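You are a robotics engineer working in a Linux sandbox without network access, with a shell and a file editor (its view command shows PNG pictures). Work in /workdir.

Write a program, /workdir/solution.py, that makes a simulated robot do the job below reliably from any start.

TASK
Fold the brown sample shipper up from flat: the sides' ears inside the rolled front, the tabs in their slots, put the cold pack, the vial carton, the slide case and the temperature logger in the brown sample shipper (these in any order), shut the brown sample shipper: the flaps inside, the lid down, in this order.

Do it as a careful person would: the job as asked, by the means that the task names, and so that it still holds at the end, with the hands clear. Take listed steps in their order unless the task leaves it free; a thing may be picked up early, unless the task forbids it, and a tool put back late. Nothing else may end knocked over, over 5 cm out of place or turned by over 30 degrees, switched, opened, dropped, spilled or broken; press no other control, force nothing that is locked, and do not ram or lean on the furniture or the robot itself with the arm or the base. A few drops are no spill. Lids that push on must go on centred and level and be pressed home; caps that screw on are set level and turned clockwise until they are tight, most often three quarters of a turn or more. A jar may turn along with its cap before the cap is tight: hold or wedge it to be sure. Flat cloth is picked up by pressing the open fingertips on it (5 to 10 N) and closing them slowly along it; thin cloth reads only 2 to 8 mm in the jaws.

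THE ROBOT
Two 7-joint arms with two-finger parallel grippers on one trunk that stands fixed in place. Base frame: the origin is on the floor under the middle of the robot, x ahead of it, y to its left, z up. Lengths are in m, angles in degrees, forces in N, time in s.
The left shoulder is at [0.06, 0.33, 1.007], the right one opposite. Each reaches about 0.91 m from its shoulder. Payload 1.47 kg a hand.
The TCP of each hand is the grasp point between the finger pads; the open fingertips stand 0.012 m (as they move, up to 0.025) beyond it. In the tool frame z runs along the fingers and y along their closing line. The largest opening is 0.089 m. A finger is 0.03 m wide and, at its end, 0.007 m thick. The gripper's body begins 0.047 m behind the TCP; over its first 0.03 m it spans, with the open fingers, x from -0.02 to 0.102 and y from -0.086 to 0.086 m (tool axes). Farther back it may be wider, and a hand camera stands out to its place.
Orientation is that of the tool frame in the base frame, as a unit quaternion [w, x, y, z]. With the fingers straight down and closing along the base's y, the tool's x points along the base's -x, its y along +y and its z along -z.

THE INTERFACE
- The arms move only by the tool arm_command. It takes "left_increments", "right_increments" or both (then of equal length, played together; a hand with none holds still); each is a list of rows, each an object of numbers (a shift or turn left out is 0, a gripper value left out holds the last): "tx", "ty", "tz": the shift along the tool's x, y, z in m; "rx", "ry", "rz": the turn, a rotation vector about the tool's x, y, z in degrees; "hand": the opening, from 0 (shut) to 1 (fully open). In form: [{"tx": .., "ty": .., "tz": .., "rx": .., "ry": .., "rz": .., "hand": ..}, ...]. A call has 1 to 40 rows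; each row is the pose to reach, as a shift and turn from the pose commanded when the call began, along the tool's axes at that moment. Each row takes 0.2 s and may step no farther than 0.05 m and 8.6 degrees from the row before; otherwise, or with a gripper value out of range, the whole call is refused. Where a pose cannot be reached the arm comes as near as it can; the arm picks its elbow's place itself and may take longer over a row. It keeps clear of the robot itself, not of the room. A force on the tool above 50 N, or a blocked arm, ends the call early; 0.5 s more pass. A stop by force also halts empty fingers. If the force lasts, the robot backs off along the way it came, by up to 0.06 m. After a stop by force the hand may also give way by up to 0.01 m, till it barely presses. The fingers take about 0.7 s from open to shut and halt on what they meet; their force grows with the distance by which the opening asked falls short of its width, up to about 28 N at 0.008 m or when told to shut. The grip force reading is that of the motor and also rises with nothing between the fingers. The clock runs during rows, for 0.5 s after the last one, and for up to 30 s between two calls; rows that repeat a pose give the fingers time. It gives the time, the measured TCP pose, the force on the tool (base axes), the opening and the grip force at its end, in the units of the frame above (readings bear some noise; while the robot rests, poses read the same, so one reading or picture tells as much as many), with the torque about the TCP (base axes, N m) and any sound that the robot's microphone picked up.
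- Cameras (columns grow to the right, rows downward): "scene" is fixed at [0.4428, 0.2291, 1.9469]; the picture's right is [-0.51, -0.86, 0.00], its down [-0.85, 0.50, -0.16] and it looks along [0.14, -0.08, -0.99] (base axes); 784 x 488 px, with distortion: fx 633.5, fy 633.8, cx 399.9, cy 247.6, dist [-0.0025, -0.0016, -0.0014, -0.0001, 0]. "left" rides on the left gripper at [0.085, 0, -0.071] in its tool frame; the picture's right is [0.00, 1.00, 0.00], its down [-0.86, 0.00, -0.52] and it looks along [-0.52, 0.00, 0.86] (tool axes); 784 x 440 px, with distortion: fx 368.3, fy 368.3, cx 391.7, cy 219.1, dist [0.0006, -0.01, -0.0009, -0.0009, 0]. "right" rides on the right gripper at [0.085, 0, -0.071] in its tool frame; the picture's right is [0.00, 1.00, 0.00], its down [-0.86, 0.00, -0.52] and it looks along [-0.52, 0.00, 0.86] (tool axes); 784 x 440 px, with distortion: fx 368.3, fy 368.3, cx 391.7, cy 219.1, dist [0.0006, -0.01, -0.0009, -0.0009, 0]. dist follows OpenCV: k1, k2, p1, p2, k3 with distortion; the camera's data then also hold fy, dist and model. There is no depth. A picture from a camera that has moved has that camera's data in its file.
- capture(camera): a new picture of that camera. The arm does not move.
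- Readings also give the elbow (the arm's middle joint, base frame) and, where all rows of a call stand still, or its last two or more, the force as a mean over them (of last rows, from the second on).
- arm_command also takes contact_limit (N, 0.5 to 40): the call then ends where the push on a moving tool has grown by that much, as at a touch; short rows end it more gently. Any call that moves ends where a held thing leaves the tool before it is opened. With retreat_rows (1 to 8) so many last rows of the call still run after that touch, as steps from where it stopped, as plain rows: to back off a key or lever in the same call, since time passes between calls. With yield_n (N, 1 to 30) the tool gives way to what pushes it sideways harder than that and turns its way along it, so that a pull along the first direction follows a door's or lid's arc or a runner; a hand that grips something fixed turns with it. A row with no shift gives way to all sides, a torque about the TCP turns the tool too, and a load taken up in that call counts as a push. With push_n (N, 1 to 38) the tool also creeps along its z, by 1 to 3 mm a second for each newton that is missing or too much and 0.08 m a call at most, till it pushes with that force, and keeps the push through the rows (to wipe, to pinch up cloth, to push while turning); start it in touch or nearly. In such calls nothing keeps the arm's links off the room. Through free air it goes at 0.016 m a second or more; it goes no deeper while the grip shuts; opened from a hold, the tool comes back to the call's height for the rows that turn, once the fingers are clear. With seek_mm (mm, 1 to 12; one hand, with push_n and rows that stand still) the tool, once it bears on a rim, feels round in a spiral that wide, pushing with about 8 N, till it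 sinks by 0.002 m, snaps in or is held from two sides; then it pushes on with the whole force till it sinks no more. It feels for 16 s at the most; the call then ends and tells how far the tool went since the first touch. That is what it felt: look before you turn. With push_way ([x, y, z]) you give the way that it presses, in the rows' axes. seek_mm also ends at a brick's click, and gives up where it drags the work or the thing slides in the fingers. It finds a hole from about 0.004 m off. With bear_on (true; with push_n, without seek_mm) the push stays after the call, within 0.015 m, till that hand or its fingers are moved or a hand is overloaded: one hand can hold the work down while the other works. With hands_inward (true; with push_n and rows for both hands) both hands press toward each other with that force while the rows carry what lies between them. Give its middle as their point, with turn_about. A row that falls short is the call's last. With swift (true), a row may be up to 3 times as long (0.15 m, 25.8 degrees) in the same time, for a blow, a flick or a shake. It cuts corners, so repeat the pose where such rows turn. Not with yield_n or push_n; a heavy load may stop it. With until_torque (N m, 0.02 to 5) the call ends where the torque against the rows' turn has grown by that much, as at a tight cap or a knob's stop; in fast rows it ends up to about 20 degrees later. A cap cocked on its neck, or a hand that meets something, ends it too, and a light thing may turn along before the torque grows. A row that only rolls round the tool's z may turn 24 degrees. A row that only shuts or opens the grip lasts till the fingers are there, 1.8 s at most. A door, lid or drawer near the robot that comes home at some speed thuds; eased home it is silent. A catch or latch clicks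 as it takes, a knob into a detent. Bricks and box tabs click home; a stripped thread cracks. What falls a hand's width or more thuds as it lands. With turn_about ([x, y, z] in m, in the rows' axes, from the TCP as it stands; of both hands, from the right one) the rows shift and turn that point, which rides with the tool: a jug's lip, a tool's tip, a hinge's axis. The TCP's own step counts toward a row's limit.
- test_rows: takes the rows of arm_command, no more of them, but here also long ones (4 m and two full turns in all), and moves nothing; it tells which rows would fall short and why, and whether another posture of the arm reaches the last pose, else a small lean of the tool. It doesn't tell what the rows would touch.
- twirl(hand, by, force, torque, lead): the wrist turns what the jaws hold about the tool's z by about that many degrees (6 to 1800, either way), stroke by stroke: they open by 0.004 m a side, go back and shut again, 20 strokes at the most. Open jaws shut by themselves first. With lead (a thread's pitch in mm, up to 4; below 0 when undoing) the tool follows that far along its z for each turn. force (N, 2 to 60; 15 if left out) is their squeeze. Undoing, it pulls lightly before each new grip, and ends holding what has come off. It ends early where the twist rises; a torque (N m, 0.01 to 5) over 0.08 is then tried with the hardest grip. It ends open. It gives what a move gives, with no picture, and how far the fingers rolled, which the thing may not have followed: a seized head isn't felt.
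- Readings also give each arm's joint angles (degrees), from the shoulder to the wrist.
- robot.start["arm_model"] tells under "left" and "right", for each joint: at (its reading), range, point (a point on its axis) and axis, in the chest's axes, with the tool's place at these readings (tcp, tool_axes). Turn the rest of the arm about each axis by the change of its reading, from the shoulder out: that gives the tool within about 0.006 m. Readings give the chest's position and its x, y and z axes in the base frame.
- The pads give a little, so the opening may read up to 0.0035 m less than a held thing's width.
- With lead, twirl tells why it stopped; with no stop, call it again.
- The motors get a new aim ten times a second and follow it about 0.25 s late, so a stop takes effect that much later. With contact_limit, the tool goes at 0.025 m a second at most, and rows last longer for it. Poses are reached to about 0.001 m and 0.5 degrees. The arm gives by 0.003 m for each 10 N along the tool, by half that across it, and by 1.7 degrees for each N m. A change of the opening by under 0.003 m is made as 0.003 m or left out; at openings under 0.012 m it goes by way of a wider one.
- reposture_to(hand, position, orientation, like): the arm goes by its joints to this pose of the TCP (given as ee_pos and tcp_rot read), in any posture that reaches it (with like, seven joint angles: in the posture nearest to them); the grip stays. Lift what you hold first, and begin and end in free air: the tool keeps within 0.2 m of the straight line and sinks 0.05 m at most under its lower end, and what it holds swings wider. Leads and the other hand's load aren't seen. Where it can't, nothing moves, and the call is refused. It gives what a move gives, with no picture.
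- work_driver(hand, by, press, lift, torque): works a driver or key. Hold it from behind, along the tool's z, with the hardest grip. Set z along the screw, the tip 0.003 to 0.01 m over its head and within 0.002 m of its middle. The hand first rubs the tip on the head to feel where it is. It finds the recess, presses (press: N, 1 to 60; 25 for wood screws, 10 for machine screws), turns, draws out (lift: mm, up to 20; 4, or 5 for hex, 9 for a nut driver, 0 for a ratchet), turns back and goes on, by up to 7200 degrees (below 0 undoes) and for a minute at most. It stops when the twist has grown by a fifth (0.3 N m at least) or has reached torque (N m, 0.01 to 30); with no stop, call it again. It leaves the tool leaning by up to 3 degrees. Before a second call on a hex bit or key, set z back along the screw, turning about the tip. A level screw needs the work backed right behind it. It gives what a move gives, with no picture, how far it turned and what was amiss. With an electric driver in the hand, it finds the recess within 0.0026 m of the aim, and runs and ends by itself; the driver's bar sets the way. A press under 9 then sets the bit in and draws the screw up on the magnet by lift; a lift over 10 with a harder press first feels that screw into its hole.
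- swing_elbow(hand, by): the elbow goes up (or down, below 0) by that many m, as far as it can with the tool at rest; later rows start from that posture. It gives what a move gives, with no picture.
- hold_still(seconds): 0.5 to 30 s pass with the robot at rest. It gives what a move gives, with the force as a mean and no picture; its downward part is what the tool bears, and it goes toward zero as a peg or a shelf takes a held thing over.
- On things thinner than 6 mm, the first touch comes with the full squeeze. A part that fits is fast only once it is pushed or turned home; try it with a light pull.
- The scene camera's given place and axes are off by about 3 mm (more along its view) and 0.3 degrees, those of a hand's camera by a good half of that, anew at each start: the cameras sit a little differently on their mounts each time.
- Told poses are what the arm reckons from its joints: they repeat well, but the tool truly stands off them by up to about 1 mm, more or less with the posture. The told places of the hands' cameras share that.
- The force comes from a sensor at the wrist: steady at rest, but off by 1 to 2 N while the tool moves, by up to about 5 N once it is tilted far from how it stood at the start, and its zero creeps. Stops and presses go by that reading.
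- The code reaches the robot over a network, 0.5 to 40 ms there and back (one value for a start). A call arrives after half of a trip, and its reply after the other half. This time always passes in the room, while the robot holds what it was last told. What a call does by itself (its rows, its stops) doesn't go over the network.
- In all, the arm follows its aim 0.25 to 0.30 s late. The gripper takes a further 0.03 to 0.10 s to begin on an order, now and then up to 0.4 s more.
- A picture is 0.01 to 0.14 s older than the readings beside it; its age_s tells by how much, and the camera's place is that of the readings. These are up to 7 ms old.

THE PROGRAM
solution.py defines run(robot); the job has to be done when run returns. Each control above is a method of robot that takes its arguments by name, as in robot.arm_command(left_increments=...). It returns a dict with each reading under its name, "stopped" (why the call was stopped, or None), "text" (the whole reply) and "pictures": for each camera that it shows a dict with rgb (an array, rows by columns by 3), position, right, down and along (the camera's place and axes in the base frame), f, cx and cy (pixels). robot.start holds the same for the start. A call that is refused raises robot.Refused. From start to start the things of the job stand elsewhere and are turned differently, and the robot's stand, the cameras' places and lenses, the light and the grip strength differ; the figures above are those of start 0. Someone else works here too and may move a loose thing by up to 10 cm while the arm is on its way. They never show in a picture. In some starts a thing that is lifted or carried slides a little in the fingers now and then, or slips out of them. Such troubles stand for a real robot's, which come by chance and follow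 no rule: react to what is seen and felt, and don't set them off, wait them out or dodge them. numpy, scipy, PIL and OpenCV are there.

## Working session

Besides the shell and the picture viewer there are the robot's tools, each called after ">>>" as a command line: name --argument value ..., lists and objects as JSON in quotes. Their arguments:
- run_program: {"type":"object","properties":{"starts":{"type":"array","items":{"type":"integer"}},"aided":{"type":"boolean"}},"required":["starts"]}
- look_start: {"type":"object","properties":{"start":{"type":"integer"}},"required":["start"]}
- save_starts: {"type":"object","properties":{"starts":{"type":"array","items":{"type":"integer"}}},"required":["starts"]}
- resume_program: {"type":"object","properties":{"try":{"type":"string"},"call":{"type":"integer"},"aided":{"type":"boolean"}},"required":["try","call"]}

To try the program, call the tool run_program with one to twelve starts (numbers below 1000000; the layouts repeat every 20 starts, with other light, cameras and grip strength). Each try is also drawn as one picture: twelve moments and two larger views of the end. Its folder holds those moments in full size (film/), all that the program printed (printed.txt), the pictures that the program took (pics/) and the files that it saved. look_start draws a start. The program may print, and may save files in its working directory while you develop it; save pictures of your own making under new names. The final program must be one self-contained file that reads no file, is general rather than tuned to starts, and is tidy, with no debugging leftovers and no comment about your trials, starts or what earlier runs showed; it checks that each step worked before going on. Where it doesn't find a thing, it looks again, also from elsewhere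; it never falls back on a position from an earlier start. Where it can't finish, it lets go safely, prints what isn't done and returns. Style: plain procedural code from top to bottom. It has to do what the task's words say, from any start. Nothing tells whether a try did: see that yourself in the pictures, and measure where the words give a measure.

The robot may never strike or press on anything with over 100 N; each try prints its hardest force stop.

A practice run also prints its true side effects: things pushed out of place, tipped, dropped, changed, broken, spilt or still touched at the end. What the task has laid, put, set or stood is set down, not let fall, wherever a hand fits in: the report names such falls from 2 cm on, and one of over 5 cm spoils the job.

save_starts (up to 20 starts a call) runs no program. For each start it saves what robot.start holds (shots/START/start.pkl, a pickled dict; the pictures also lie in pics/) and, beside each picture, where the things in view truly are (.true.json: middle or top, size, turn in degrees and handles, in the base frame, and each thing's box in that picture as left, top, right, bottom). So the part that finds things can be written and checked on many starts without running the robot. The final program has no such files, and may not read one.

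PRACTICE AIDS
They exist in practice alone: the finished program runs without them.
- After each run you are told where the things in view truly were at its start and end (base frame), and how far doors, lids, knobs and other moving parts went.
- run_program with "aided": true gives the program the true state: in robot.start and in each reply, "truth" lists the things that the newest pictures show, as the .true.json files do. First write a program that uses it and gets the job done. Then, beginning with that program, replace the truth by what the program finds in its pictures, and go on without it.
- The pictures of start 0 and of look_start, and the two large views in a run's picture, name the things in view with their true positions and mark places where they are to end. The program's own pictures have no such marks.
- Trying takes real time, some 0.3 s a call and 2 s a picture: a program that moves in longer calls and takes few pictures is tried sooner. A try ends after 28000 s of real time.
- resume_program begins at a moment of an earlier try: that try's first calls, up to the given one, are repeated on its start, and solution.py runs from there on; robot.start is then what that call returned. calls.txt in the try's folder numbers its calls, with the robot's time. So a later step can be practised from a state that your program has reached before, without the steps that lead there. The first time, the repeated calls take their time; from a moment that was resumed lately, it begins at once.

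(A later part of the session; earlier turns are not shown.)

```bash
cd /workdir; cat fold.py
```

```text
# The way of the rolled front: the angles of its three creases, the finger's place on the inner wall, and its lean.
ROLL = (
    (35, 6, 70, 10, 30), (50, 6, 72, 10, 30), (65, 8, 74, 11, 30), (78, 10, 76, 13, 30), (88, 12, 78, 18, 30),
    (90, 15, 80, 31, 28), (90, 30, 82, 32, 22), (90, 42, 86, 32, 16), (90, 52, 92, 33, 8), (90, 60, 98, 37, 0),
)


def press(hand, newtons, zero):
    """Bears down until the tool feels that much from below, and gives way to what it feels from the side."""
    down = -W + 0.25 * toward_shoulder(hand, where(hand, TIP))
    for _ in range(7):
        felt = force(hand) - zero
        if felt[2] > newtons - 1.5:
            return
        move({hand: shifted(hand, down * min(0.5 * (newtons - felt[2]) + 0.5, 8) + np.clip(felt * (0.3, 0.3, 0), -3, 3))}, step=4)


def hold(hand, u, v, away, lean, newtons):
    """Presses the shipper on the table with the shut fingertips, the hand leaning along away."""
    R = axes(-W * cosd(lean) - away * sind(lean), -away)
    move({hand: [in_reach(hand, pose((u, v, 130), R, NOSE, 0)), pose((u, v, 10), R, NOSE)]})
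    zero = force(hand)
    if not move({hand: pose((u, v, -3), R, NOSE)}, contact_limit=3):
        raise Trouble('the holding hand met nothing')
    press(hand, newtons, zero)
    st('hold')  #DBG
    look()
    if np.linalg.norm(where(hand, NOSE) - (u, v, 3)) > 12:
        raise Trouble('the shipper is not where the hand came down')


def let_go(hand, up):
    p, R = measured(hand)
    move({hand: (p + 3 * Z, R, None)}, step=8)
    move({hand: in_reach(hand, (p + up * Z, R, None))})


def edge_pose(panel, d, w):
    """The shut hand with its narrow face d out from a panel's crease and its tip w above the table."""
    return pose(panel['hinge'] + panel['out'] * d + W * w, panel['R'], panel['nose'], 0)


def edge_place(hand, panel):
    p = where(hand, panel['nose']) - panel['hinge']
    return p @ panel['out'], p[2]


def flat_panel(u, v, out, width, R=None, rise=None, gap=6):
    """A panel that lies flat, with the hand's orientation and the corner of the fingertips that meets its edge."""
    R = axes(-W, out) if R is None else R
    nose = TIP + vec(-15 * np.sign(R[:, 0] @ out), -5 * np.sign(np.round(R[2, 1], 2)), 0)
    return {'hinge': vec(u, v, 0), 'out': out, 'width': width, 'R': R, 'nose': nose, 'rise': rise or 0.42 * width, 'start': width + gap}


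def land(hand, panel):
    """Sets the fingertips on the table beyond a panel's edge; gives the free force and the height asked for."""
    for _ in range(4):
        move({hand: [edge_pose(panel, panel['start'], 30), edge_pose(panel, panel['start'], 8)]})
        zero, w = force(hand), 4
        while w > -4 and force(hand)[2] - zero[2] < 2.5 and edge_place(hand, panel)[1] > -1.5:
            w -= 2
            move({hand: edge_pose(panel, panel['start'], w)}, step=3)
        floor = edge_place(hand, panel)[1]
        if floor < -1.5:
            w, floor = w - floor - 0.3, -0.3
            move({hand: edge_pose(panel, panel['start'], w)})
        if floor < 2:
            panel['floor'] = floor
            return zero, w
        st('landed high', floor)  #DBG
        move({hand: edge_pose(panel, panel['start'], 30)})
        along = np.cross(W, panel['out'])
        panel['hinge'] = panel['hinge'] - 18 * along * np.sign(along @ (panel['hinge'] - (0, 150, 0)) + 0.1)
    raise Trouble('something lies where the finger has to go')


def lift_edge(hand, panel, newtons=17):
    """Presses on a flat panel's edge and carries it up, so that the crease keeps a bend."""
    holder, out, width, start = OTHER[hand], panel['out'], panel['width'], panel['start']
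    outward = -out @ toward_shoulder(hand, panel['hinge'] + out * width)
    for attempt in range(3):
        zero, w = land(hand, panel)
        floor, d, push, braced, more = panel['floor'], width + 2, 0, 0, 4
        for _ in range(8):
            brace = max(0, min(12, 3 + 0.6 * push) - braced)
            d, w, braced = d - more, w - 0.4 * more * max(0, outward), braced + brace
            move({hand: edge_pose(panel, d, w), holder: shifted(holder, out * brace)}, step=2.5)
            felt, (edge, high) = force(hand) - zero, edge_place(hand, panel)
            push = felt @ out
            st('push', round(d, 1), round(w, 1), round(edge, 1), round(high, 1), round(floor, 1))  #DBG
            more = np.clip((newtons + 1 - push) * 0.5 + 0.1 * felt[2] * max(0, -outward), 0, 5)
            w += np.clip(floor - high + 0.4 * (felt[2] - 3), -2, 3)
            if (push > newtons - 2 and felt[2] < 5) or edge < width - 12:
                break
        met = push > newtons / 2
        for step in range(10 if met else 0):
            a = np.degrees(np.arcsin(max(0, high - floor) / width))
            ahead = a + (5 if step == 0 else 8)
            d -= width * (cosd(a) - cosd(ahead)) + np.clip((newtons - push) * 0.5, -1, 3)
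            w += width * (sind(ahead) - sind(a))
            move({hand: edge_pose(panel, d, w)}, step=4)
            push = (force(hand) - zero) @ out
            st('lift', round(edge_place(hand, panel)[1], 1))  #DBG
            if push < 3:
                break
            edge, high = edge_place(hand, panel)
            edge += width - np.sqrt(width ** 2 - (high - floor) ** 2)
            if high - floor > panel['rise']:
                wait(1.5)
                break
        if met:
            panel['hinge'] = panel['hinge'] + out * (edge - width)
        move({hand: edge_pose(panel, start + 3, 25 if met else 3), holder: shifted(holder, out * -0.6 * braced)})
        if push >= 3 or not met:
            return


def crease(hand, panel, angle, dwell, aside=0):
    """Raises a flat panel by its edge and folds it over by angle, while the other hand holds the card."""
    width, start = panel['width'], panel['start']

    def arc(a):
        s, c, push = sind(a), cosd(a), np.interp(a, [20, 60], [6, 3])
        if a <= 90:
            d, w = width * c + 1.5 * s - push, 1.5 + width * s - 1.5 * c - np.interp(a, [50, 85], [7, 10])
        else:
            d, w = (width - 9) * c + (1.5 - push) * s, 1.5 + (width - 9) * s - (1.5 - push) * c
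        return clear(d, w, np.interp(a, [45, 90], [0, 1]))

    def clear(d, w, part=1):
        p, R, gap = edge_pose(panel, d, w)
        return p + S['turn'] @ V * aside * part, R, gap

    move({hand: in_reach(hand, edge_pose(panel, start + 1, 70))})
    for attempt in range(3):
        lift_edge(hand, panel)
        move({hand: edge_pose(panel, start + 2, max(panel['floor'], 0) + 1)})
        st('free')  #DBG
        zero = force(hand)
        move({hand: arc(10)}, step=4)
        move({hand: [arc(a) for a in (18, 27, 36, 45)]})
        st('45', S['reading'][hand + '_elbow'])  #DBG
        borne = np.linalg.norm(force(hand) - zero)
        move({hand: [arc(a) for a in np.linspace(45, angle, 11)[1:]]})
        st('max', np.array(edge_place(hand, panel)))  #DBG
        borne = max(borne, np.linalg.norm(force(hand) - zero))
        if dwell:
            wait(dwell)
        back = start - width / 2 - 4
        move({hand: [arc(a) for a in (120, 95) if a < angle] + [clear(back, width + 2), in_reach(hand, clear(back, 95))]})
        st('rest')  #DBG
        if borne > 1.8:
            return
    raise Trouble('a panel does not come up')


def bend_ear(hand, su, sv):
    """Swings an ear of a raised side in and far past its place, so that it rests square."""
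    name = '%s %s ear' % ('near' if su < 0 else 'far', 'front' if sv < 0 else 'back')
    if bent(name):
        return
    up, inward, along = vec(su * sind(12), 0, cosd(12)), vec(-su * cosd(12), 0, sind(12)), sv * V
    root = vec(su * 76.5, sv * 88.3, 1.5) + 13 * up
    R = axes(-W, along)
    R = lean_for_reach(hand, [root + vec(su * u, sv * v, 30) for u, v in ((30, 35), (-30, 25), (-45, -15), (-20, -40))], R, toward_shoulder(hand, root)) @ R
    outline = np.array([(x, y * side, z) for x in (-15, 15) for side in (-1, 1) for y, z in ((5, 0), (12, -7), (13, -18))]) @ R.T

    def arc(a, r=33, high=0):
        normal = inward * cosd(a) - along * sind(a)
        return pose(root + r * (along * cosd(a) + inward * sind(a)) - normal * (1.5 + max(outline @ normal)) + W * (high + max(0, -5 - min(outline[:, 2]))), R, TIP, 0)

    S['folds'][name] = (0, 50, 105)
    move({hand: [in_reach(hand, arc(-20, 38, 80)), arc(-20, 38, 45), arc(-20, 38, 4)]})
    move({hand: [arc(a) for a in (0, 20, 40, 60, 80, 100, 115, 130, 145, 157, 168)]})
    st('ear')  #DBG
    wait(3)
    move({hand: [arc(140), arc(110), arc(75), arc(65, 38), arc(65, 38, 70)]})
    st('ear rest')  #DBG
    S['folds'][name] = (80, 105)


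def bent(name):
    return min(S['folds'].get(name, (0,))) > 0


def raise_panel(name, rests, *how):
    """Creases a panel that is still flat, and notes between which angles it then rests."""
    if not bent(name):
        S['folds'][name] = (0, rests[1] / 2, rests[1])
        crease(*how)
        S['folds'][name] = rests


def raise_far_side():
    lifter, sv = ('left', 1) if S['place'][2] > -10 else ('right', -1)
    hold(OTHER[lifter], -30, 20 if sv > 0 else 62, -sv * V, 40, 27)
    air(lifter, ((110, 42 + 160 * sv, 130), -U))
    raise_panel('far side', (62, 90), lifter, flat_panel(76.5, 42, U, 44.5, rot(U, -30 * sv) @ axes(-W, -U)), 142, 4, 25 * sv)
    air(lifter, ((110, 42 + 180 * sv, 130), -U))
    let_go(OTHER[lifter], 70)


def raise_near_side():
    hold('right', 25, -40, -V, 40, 27)
    air('left', ((-130, 200, 130), -U))
    raise_panel('near side', (62, 90), 'left', flat_panel(-76.5, -35, -U, 44.5), 142, 4, 30)
    air('left', ((-100, 190, 130), -U), ((-100, 190, 130), V))
    look()
    bend_ear('left', -1, 1)
    bend_ear('left', 1, 1)
    air('left', ((0, 170, 170), V))
    let_go('right', 100)


def slant_for(point):
    """The least lean toward the robot, about the shipper's length, with which the right hand reaches a point."""
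    return next((a for a in range(0, 30, 2) if stretch('right', *pose(point, rot(V, -a) @ axes(-W, U))[:2]) < FULL_REACH - 5), 30)


def free_spot(places):
    """Where along the inner wall's edge the items leave most room for the finger."""
    def room(u):
        return min(10, clearance(placed(grid((u - 13, u, u + 13), (-188, -200, -213, -226), 0), S['place']), places)) - 0.02 * abs(u)

    return max((0, -15, 15, -32, 32, -42, 42, -52, 52, -69, 69), key=room)


def curl_front():
    """Bends the front ears in, then creases the inner wall and the front wall so that both keep a bend."""
    u = free_spot(find_items())
    air('right', ((40, -200, 160), -V))
    hold('left', 0, 35, V, 30, 27)
    bend_ear('right', 1, -1)
    air('right', ((0, -170, 130), -V))
    bend_ear('right', -1, -1)
    R = rot(V, -slant_for((u, -100, 65))) @ axes(-W, -V)
    inner = flat_panel(u, -143.3, -V, 44.7 if 20 < abs(u) < 62 else 42.2, R, rise=29)
    S['folds'] = {'roof': (0, 12), 'front': (0, 6)} | S['folds']
    raise_panel('inner', (50, 85), 'right', inner, 135, 1)
    raise_panel('front', (28, 62), 'right', flat_panel(u, inner['hinge'][1] + 51.8, -V, 53.3, R, rise=26, gap=30), 80, 3)
    let_go('left', 110)


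def chain(a, b, c, s):
    """The point (v, w) on the inner wall's outside, s from its crease, at these angles of the front's creases."""
    v = -91.5 - 45 * cosd(a) - 6.8 * cosd(a + b) - s * cosd(a + b + c) - 1.5 * sind(a + b + c)
    w = 1.5 + 45 * sind(a) + 6.8 * sind(a + b) + s * sind(a + b + c) - 1.5 * cosd(a + b + c)
    return v, w


def square_sides():
    """Draws both sides upright with the left fingers on the back ears, and holds the shipper down by them."""
    R = axes(-W, V)

    def tips(w, gap):
        return pose((0, 87, w), R, (0, 0, tip_z(gap)), gap)

    move({'left': [tips(110, 89), tips(57, 89)]})
    zero = force('left')
    for w, gap in ((50, 89), (47, 82), (44, 75), (41, 69), (38, 63)):
        move({'left': tips(w, gap)})
        st('sq', w, opening('left'))  #DBG
    press('left', 12, zero)
    st('sq')  #DBG


def roll_front(slant):
    """Stands the front wall up, rolls the inner wall over the ears and pinches it against the front wall."""
    def finger(v, w, lean, gap):
        return pose((0, v, w), rot(U, lean) @ rot(V, -slant) @ axes(-W, U), (-15 if slant else 0, -gap / 2, tip_z(gap)), gap)

    move({'right': [in_reach('right', finger(-160, 100, 30, 40)), finger(-148, 50, 30, 40)]})
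    S['folds'] |= {'front': (28, 60, 92), 'roof': (0, 45, 90), 'inner': (50, 95, 140)}
    for a, b, c, s, lean in ROLL:
        v, w = chain(a, b, c, s)
        move({'right': finger(v, w, lean, (v + 93.5) / cosd(lean) if a == 90 else 39)}, step=6, turn=4)
        st('roll', a, b, c, opening('right'), S['reading']['right_gripper_force'])  #DBG
        if force('right')[2] > 18:
            raise Trouble('the inner wall jams')
    move({'right': finger(-72, 10, 0, 22)})
    move({'right': finger(-85, 10, 0, 0)})
    st('g', opening('right'), S['reading']['right_gripper_force'])  #DBG


def seat_tabs(slant):
    """Presses on the rolled front with the left hand while the right one works the tabs into their slots."""
    let_go('left', 50)
    air('left', ((-30, 170, 130), V), ((-30, 170, 130), -U))
    corner = TIP + vec(15, 0, 0)
    for back, aside in ((10, 0), (10, 8), (20, 8), (20, 16), (25, 24)):
        R = rot(U, -back) @ rot(V, -max(30, 28 + slant) - aside) @ axes(-W, -U)
        way = [pose(point, R, corner) for point in ((-75, 0, 120), (-64, -70, 75), (-62, -85.5, 58), (-62, -91, 35))]
        if can_reach('left', way):
            break
    log('lean', back, aside, slant)  #DBG
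    move({'left': way[:-1]})
    zero, S['clicks'] = force('left'), 0
    for newtons in (24, 30, 34, 36):
        move({'right': shifted('right', (0, 0, 0), 10)})
        press('left', newtons, zero)
        st('pressed', where('left', corner))  #DBG
        move({'right': shifted('right', (0, 0, 0), 0)})
        st('shut', where('left', corner), opening('right'))  #DBG
        move({'right': shifted('right', (0, 0, 0), 12)})
        st('light', where('left', corner), opening('right'), S['clicks'])  #DBG
        if S['clicks'] >= 2:
            press('left', 38, zero)
            wait(3)
            st('home', where('left', corner))  #DBG
            break
    p, R = measured('left')
    move({'left': (p - 60 * R[:, 2], R, None)})
    move({'right': shifted('right', (0, 0, 0), 36)})
    move({'right': shifted('right', (0, 20, 0), 80)})
    let_go('right', 100)
    st('up')  #DBG
    if S['clicks'] < 2:
        raise Trouble('the tabs did not click home')


def lock_front():
    if len(S['folds']['front']) > 1:
        slant = slant_for((0, -70, 60))
        square_sides()
        roll_front(slant)
        seat_tabs(slant)
        S['folds'] |= {name: (90,) for name in S['folds']}
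```

```bash
cd /workdir; for s in 24 37 33; do echo "######## $s"; sed -n '/===== 5/,$p' runs/048_start$s/log.txt | cut -c1-420 | head -50; done
```

```text
######## 24
===== 5 put in item 1 440.3 call 266
search cold pack [ 515.  -223.5  108. ] 0.83
search vial carton [ 600.5 -169.5   78. ] 0.94
search slide case [ 668.  -238.5   96. ] 0.83
search temperature logger [ 740.  -184.5  108. ] 0.81
slide case right 10 [ 32. -28.   3.]
   EXTRA 452.3 {'stops so far': '2, the hardest at 53 N'}
   item slide case [ -27.7 -325.8] err (array([ 1.4,  1.1, -0.1]), 0.858, 0) 0.72 7 call 268
   EXTRA 453.3 {'stops so far': '2, the hardest at 53 N'}
   EXTRA 454.9 {'stops so far': '2, the hardest at 53 N'}
   EXTRA 456.6 {'stops so far': '2, the hardest at 53 N'}
456.6 grip 30.0 L(-0 -0 0) R(0 0 -0) 
   EXTRA 459.8 {'stops so far': '2, the hardest at 53 N'}
459.8 over 30.0 L(-0 -0 -0) R(-0 0 -1) 
   EXTRA 461.7 {'stops so far': '2, the hardest at 53 N', 'stopped in row 1 (right hand)': "the force on the tool changed by as much as was asked; the commanded pose now lies on the row's line, as far along as the tool got"}
461.7 down 30.0 [ 31.6 -18.7   9.7] L(-0 -0 0) R(-0 0 0) 
   EXTRA 462.7 {'stops so far': '2, the hardest at 53 N'}
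   EXTRA 464.1 {'stops so far': '2, the hardest at 53 N'}
   item slide case [ 33.  -26.2] err (array([ 0.9,  2. , -0.5]), 0.861, 0) 0.91 14 call 276
   EXTRA 468.5 {'stops so far': '2, the hardest at 53 N'}
   look [599.6  76.1  17.6] err [-1.4  2.1  0.6] n 268 [317, 345, 137] stray [140, 0, 336] call 280
===== 6 put in item 2 468.5 call 280
search cold pack [ 515.  -223.5  108. ] 0.81
search vial carton [ 599.  -169.5   78. ] 0.94
search temperature logger [ 740.  -184.5  108. ] 0.8
temperature logger right 0 [-30. -39.   3.]
   EXTRA 479.1 {'stops so far': '2, the hardest at 53 N'}
   item temperature logger [  57.6 -294. ] err (array([1.3, 3.2, 1.9]), 0.858, 0) 0.76 8 call 282
   EXTRA 480.4 {'stops so far': '2, the hardest at 53 N'}
   EXTRA 481.9 {'stops so far': '2, the hardest at 53 N'}
   EXTRA 482.9 {'stops so far': '2, the hardest at 53 N'}
482.9 grip 32.0 L(-0 -0 0) R(0 0 -0) 
   EXTRA 485.9 {'stops so far': '2, the hardest at 53 N'}
485.9 over 32.0 L(-0 -0 0) R(-0 0 -1) 
   EXTRA 488.0 {'stops so far': '2, the hardest at 53 N', 'stopped in row 1 (right hand)': "the force on the tool changed by as much as was asked; the commanded pose now lies on the row's line, as far along as the tool got"}
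488.0 down 32.0 [-29.5 -38.2   8.1] L(-0 -0 0) R(0 0 1) 
   EXTRA 489.0 {'stops so far': '2, the hardest at 53 N'}
   EXTRA 490.4 {'stops so far': '2, the hardest at 53 N'}
   item temperature logger [-28.3 -39.1] err (array([ 0.5,  2.4, -0.4]), 0.861, 0) 0.9 16 call 290
   EXTRA 494.0 {'stops so far': '2, the hardest at 53 N'}
   look [599.6  76.1  17.5] err [-1.4  2.1  0.5] n 269 [316, 348, 135] stray [132, 0, 276] call 294
===== 7 put in item 3 494.0 call 294
search cold pack [ 515.  -223.5  108. ] 0.81
search vial carton [ 600.5 -169.5   78. ] 0.93
vial carton right 20 [32. 46.  3.]
   EXTRA 501.8 {'stops so far': '2, the hardest at 53 N'}
   item vial carton [ -71.6 -233. ] err (array([ 1.5,  4.4, -0.3]), 0.861, 0) 0.88 17 call 296
   EXTRA 503.0 {'stops so far': '2, the hardest at 53 N'}
   EXTRA 505.3 {'stops so far': '2, the hardest at 53 N'}
   EXTRA 506.3 {'stops so far': '2, the hardest at 53 N'}
######## 37
===== 5 put in item 1 330.8 call 218
search cold pack [ 465.5 -216.    90. ] 0.85
search vial carton [ 507.5 -136.5   90. ] 1.0
search slide case [ 555.5 -168.    90. ] 0.97
search temperature logger [ 660.5 -127.5    0. ] 0.67
temperature logger right 0 [-30. -39.   3.]
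   item temperature logger [256.2 -98.2] err (array([1.6, 0.4, 1.3]), 0.858, 0) 0.7 8 call 220
346.9 grip 32.0 L(0 0 0) R(0 -0 2) 
351.2 over 32.0 L(0 0 -0) R(0 -0 0) 
353.2 down 32.0 [-29.3 -39.4   9.3] L(0 0 0) R(0 -0 1) 
   item temperature logger [-28.7 -38.3] err (array([ 0.1, -0.4, -0.1]), 0.861, 0) 0.86 16 call 228
   look [481.1  77.5 -27.4] err [-0.9  0.5 -0.4] n 269 [330, 300, 89] stray [1268, 0, 0] call 232
===== 6 put in item 2 359.4 call 232
search cold pack [ 465.5 -216.    90. ] 0.84
search vial carton [ 507.5 -136.5   90. ] 0.99
search slide case [ 555.5 -168.    90. ] 0.98
cold pack right 0 [-27.  35.   3.]
   item cold pack [ 126.4 -262.8] err (array([ 1.6,  0. , -0.1]), 0.858, 0) 0.65 10 call 234
372.3 grip 44.900000000000006 L(0 0 0) R(-0 -0 0) 
375.6 over 44.900000000000006 L(0 0 -0) R(0 -0 -0) 
377.5 down 44.900000000000006 [-26.9  35.4   8.8] L(0 0 0) R(0 -1 0) 
   item cold pack [-26.   32.4] err (array([-1.1, -2.8, -0.5]), 0.861, 0) 0.78 11 call 242
   look [481.2  77.4 -27.4] err [-0.8  0.4 -0.4] n 259 [330, 299, 103] stray [1212, 0, 0] call 246
===== 7 put in item 3 383.5 call 246
search vial carton [ 507.5 -136.5   90. ] 1.0
search slide case [ 555.5 -169.5   90. ] 0.97
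slide case right 0 [ 32. -28.   3.]
   item slide case [ 182.5 -180. ] err (array([1.5, 0.7, 0.4]), 0.858, 0) 0.81 5 call 248
TROUBLE the fingers met something on the way to the slide case [('left_ee_pos', [0.3301, 0.3297, 1.1288]), ('left_joint angles', [-92.7, 66.3, 144.5, 119.2, -36.7, 116.9, -112.6]), ('right_ee_pos', [0.5606, -0.1666, 0.8851]), ('right_joint angles', [66.8, 25.4, -54.5, 110.1, 24.5, 57.1, -90.4])]
394.8 end L(-0 0 0) R(0 -0 0) LS=90? RS=90 LFe=90? RFe=90? LBe=91? RBe=90 FW=89 WT=92 IW=87 BW=0? LID=0? LW=0? RW=0? FL=0?
   look [481.   77.2 -27.4] err [-1.   0.2 -0.4] n 263 [330, 300, 90] stray [1284, 0, 0] call 255
search vial carton [ 506. -135.   90.] 0.98
search slide case [ 555.5 -169.5   90. ] 0.94
slide case right 0 [ 32. -28.   3.]
   item slide case [ 181.5 -177.8] err (array([1.4, 2.9, 0.4]), 0.858, 0) 0.78 7 call 257
TROUBLE the fingers met something on the way to the slide case [('left_ee_pos', [0.3302, 0.3297, 1.1287]), ('left_joint angles', [-92.7, 66.3, 144.5, 119.2, -36.7, 116.9, -112.6]), ('right_ee_pos', [0.5606, -0.1642, 0.8863]), ('right_joint angles', [68.7, 26.8, -57.0, 109.5, 26.5, 58.3, -91.3])]
410.1 end L(0 0 -0) R(0 -0 -0) LS=90? RS=90 LFe=90? RFe=90? LBe=91? RBe=90 FW=89 WT=92 IW=87 BW=0? LID=0? LW=0? RW=0? FL=0?
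   look [481.1  77.4 -27.4] err [-0.9  0.4 -0.4] n 256 [330, 299, 87] stray [1240, 0, 0] call 264
search vial carton [ 507.5 -133.5   90. ] 0.99
search slide case [ 555.5 -168.    90. ] 0.97
slide case right 0 [ 32. -28.   3.]
   item slide case [ 183.9 -183.2] err (array([ 1.2, -2.8,  0.2]), 0.858, 0) 0.8 4 call 266
426.2 grip 29.9 L(0 0 0) R(-0 -0 1) 
428.9 over 29.9 L(0 0 0) R(0 -1 -0) 
430.9 down 29.9 [ 32.3 -27.4   8. ] L(0 0 0) R(0 -0 0) 
   item slide case [ 32.3 -25.2] err (array([0.2, 0.2, 0.4]), 0.861, 0) 0.9 7 call 274
   look [481.1  77.4 -27.4] err [-0.9  0.4 -0.4] n 252 [330, 299, 101] stray [1160, 0, 0] call 278
===== 8 put in item 4 437.9 call 278
search vial carton [ 506.  -133.5   90. ] 0.99
vial carton right 0 [32. 46.  3.]
######## 33
===== 5 put in item 1 337.5 call 220
search cold pack [330.5 -72.   84. ] 0.76
search vial carton [413.  -91.5  84. ] 0.99
search slide case [ 477.5 -105.   108. ] 0.94
search temperature logger [ 537.5 -139.5   90. ] 0.95
cold pack right 0 [-27.  35.   3.]
   item cold pack [  48.2 -282.2] err (array([ 0.2, -4.8, -2.4]), 0.858, 0) 0.67 11 call 222
352.3 grip 45.6 L(-0 -0 -1) R(1 0 1) 
   EXTRA 354.9 {'right hand out of reach, approached as far as the arm can': 'row 10 (row 10: the arm would meet the other arm; short by 0.005 m and 0.0 degrees)'}
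TROUBLE the right hand cannot reach [('left_ee_pos', [0.3308, 0.3301, 1.1286]), ('left_joint angles', [53.5, -48.0, -29.1, 121.9, -21.5, 101.7, -136.4]), ('right_ee_pos', [0.3494, 0.2069, 0.9316]), ('right_joint angles', [38.8, 32.3, 30.7, 83.2, -17.2, 69.1, 0.8])]
354.9 end L(-0 -0 -1) R(1 -0 0) LS=90 RS=90 LFe=90? RFe=90? LBe=91 RBe=92 FW=89 WT=92 IW=87 BW=0 LID=0 LW=0 RW=0?
   EXTRA 357.9 {'right hand out of reach, approached as far as the arm can': 'row 3 (row 3: the arm would meet the other arm; short by 0.007 m and 0.0 degrees)'}
   look [377.1 203.7 -19.1] err [ 1.1 -0.3 -0.1] n 141 [148, 249, 124] stray [0, 0, 0] call 231
search cold pack [351.5 208.5  60. ] 0.78
search vial carton [ 645.5 -432.     0. ] 0.5
search vial carton [ 632. -438.  168.] 0.62
search slide case [ 477.5 -100.5  108. ] 0.8
search temperature logger [ 539. -135.   90.] 0.89
cold pack right 0 [-27.  35.   3.]
   EXTRA 375.7 {'right hand out of reach, approached as far as the arm can': 'row 14 (row 14: the arm would meet the other arm; short by 0.005 m and 1.0 degrees)'}
TROUBLE the right hand cannot reach [('left_ee_pos', [0.3308, 0.33, 1.1286]), ('left_joint angles', [53.5, -48.0, -29.1, 121.9, -21.5, 101.6, -136.4]), ('right_ee_pos', [0.3536, 0.206, 0.9891]), ('right_joint angles', [50.0, 29.2, 15.7, 74.7, -7.5, 77.5, 2.1])]
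375.7 end L(-1 0 -1) R(1 -0 1) LS=90 RS=90 LFe=90? RFe=90? LBe=91 RBe=92 FW=89 WT=92 IW=87 BW=0 LID=0 LW=0 RW=0?
   look [377.4 203.7 -19.1] err [ 1.4 -0.3 -0.1] n 204 [205, 316, 0] stray [0, 0, 0] call 240
search cold pack [353.  211.5  60. ] 0.81
search vial carton [413.  -91.5  84. ] 0.99
search slide case [ 477.5 -105.   108. ] 0.95
search temperature logger [ 537.5 -139.5   90. ] 0.95
cold pack right 0 [-27.  35.   3.]
   EXTRA 394.7 {'right hand out of reach, approached as far as the arm can': 'row 14 (row 14: the arm would meet the other arm; short by 0.004 m and 1.0 degrees)'}
TROUBLE the right hand cannot reach [('left_ee_pos', [0.3308, 0.3301, 1.1285]), ('left_joint angles', [53.5, -48.0, -29.1, 121.9, -21.5, 101.6, -136.5]), ('right_ee_pos', [0.3535, 0.2078, 0.9894]), ('right_joint angles', [49.7, 29.0, 16.6, 75.3, -8.6, 76.7, 3.3])]
394.7 end L(-0 0 -1) R(0 0 1) LS=90 RS=90 LFe=90? RFe=90? LBe=91 RBe=92 FW=89 WT=92 IW=87 BW=0 LID=0 LW=0 RW=0?
```

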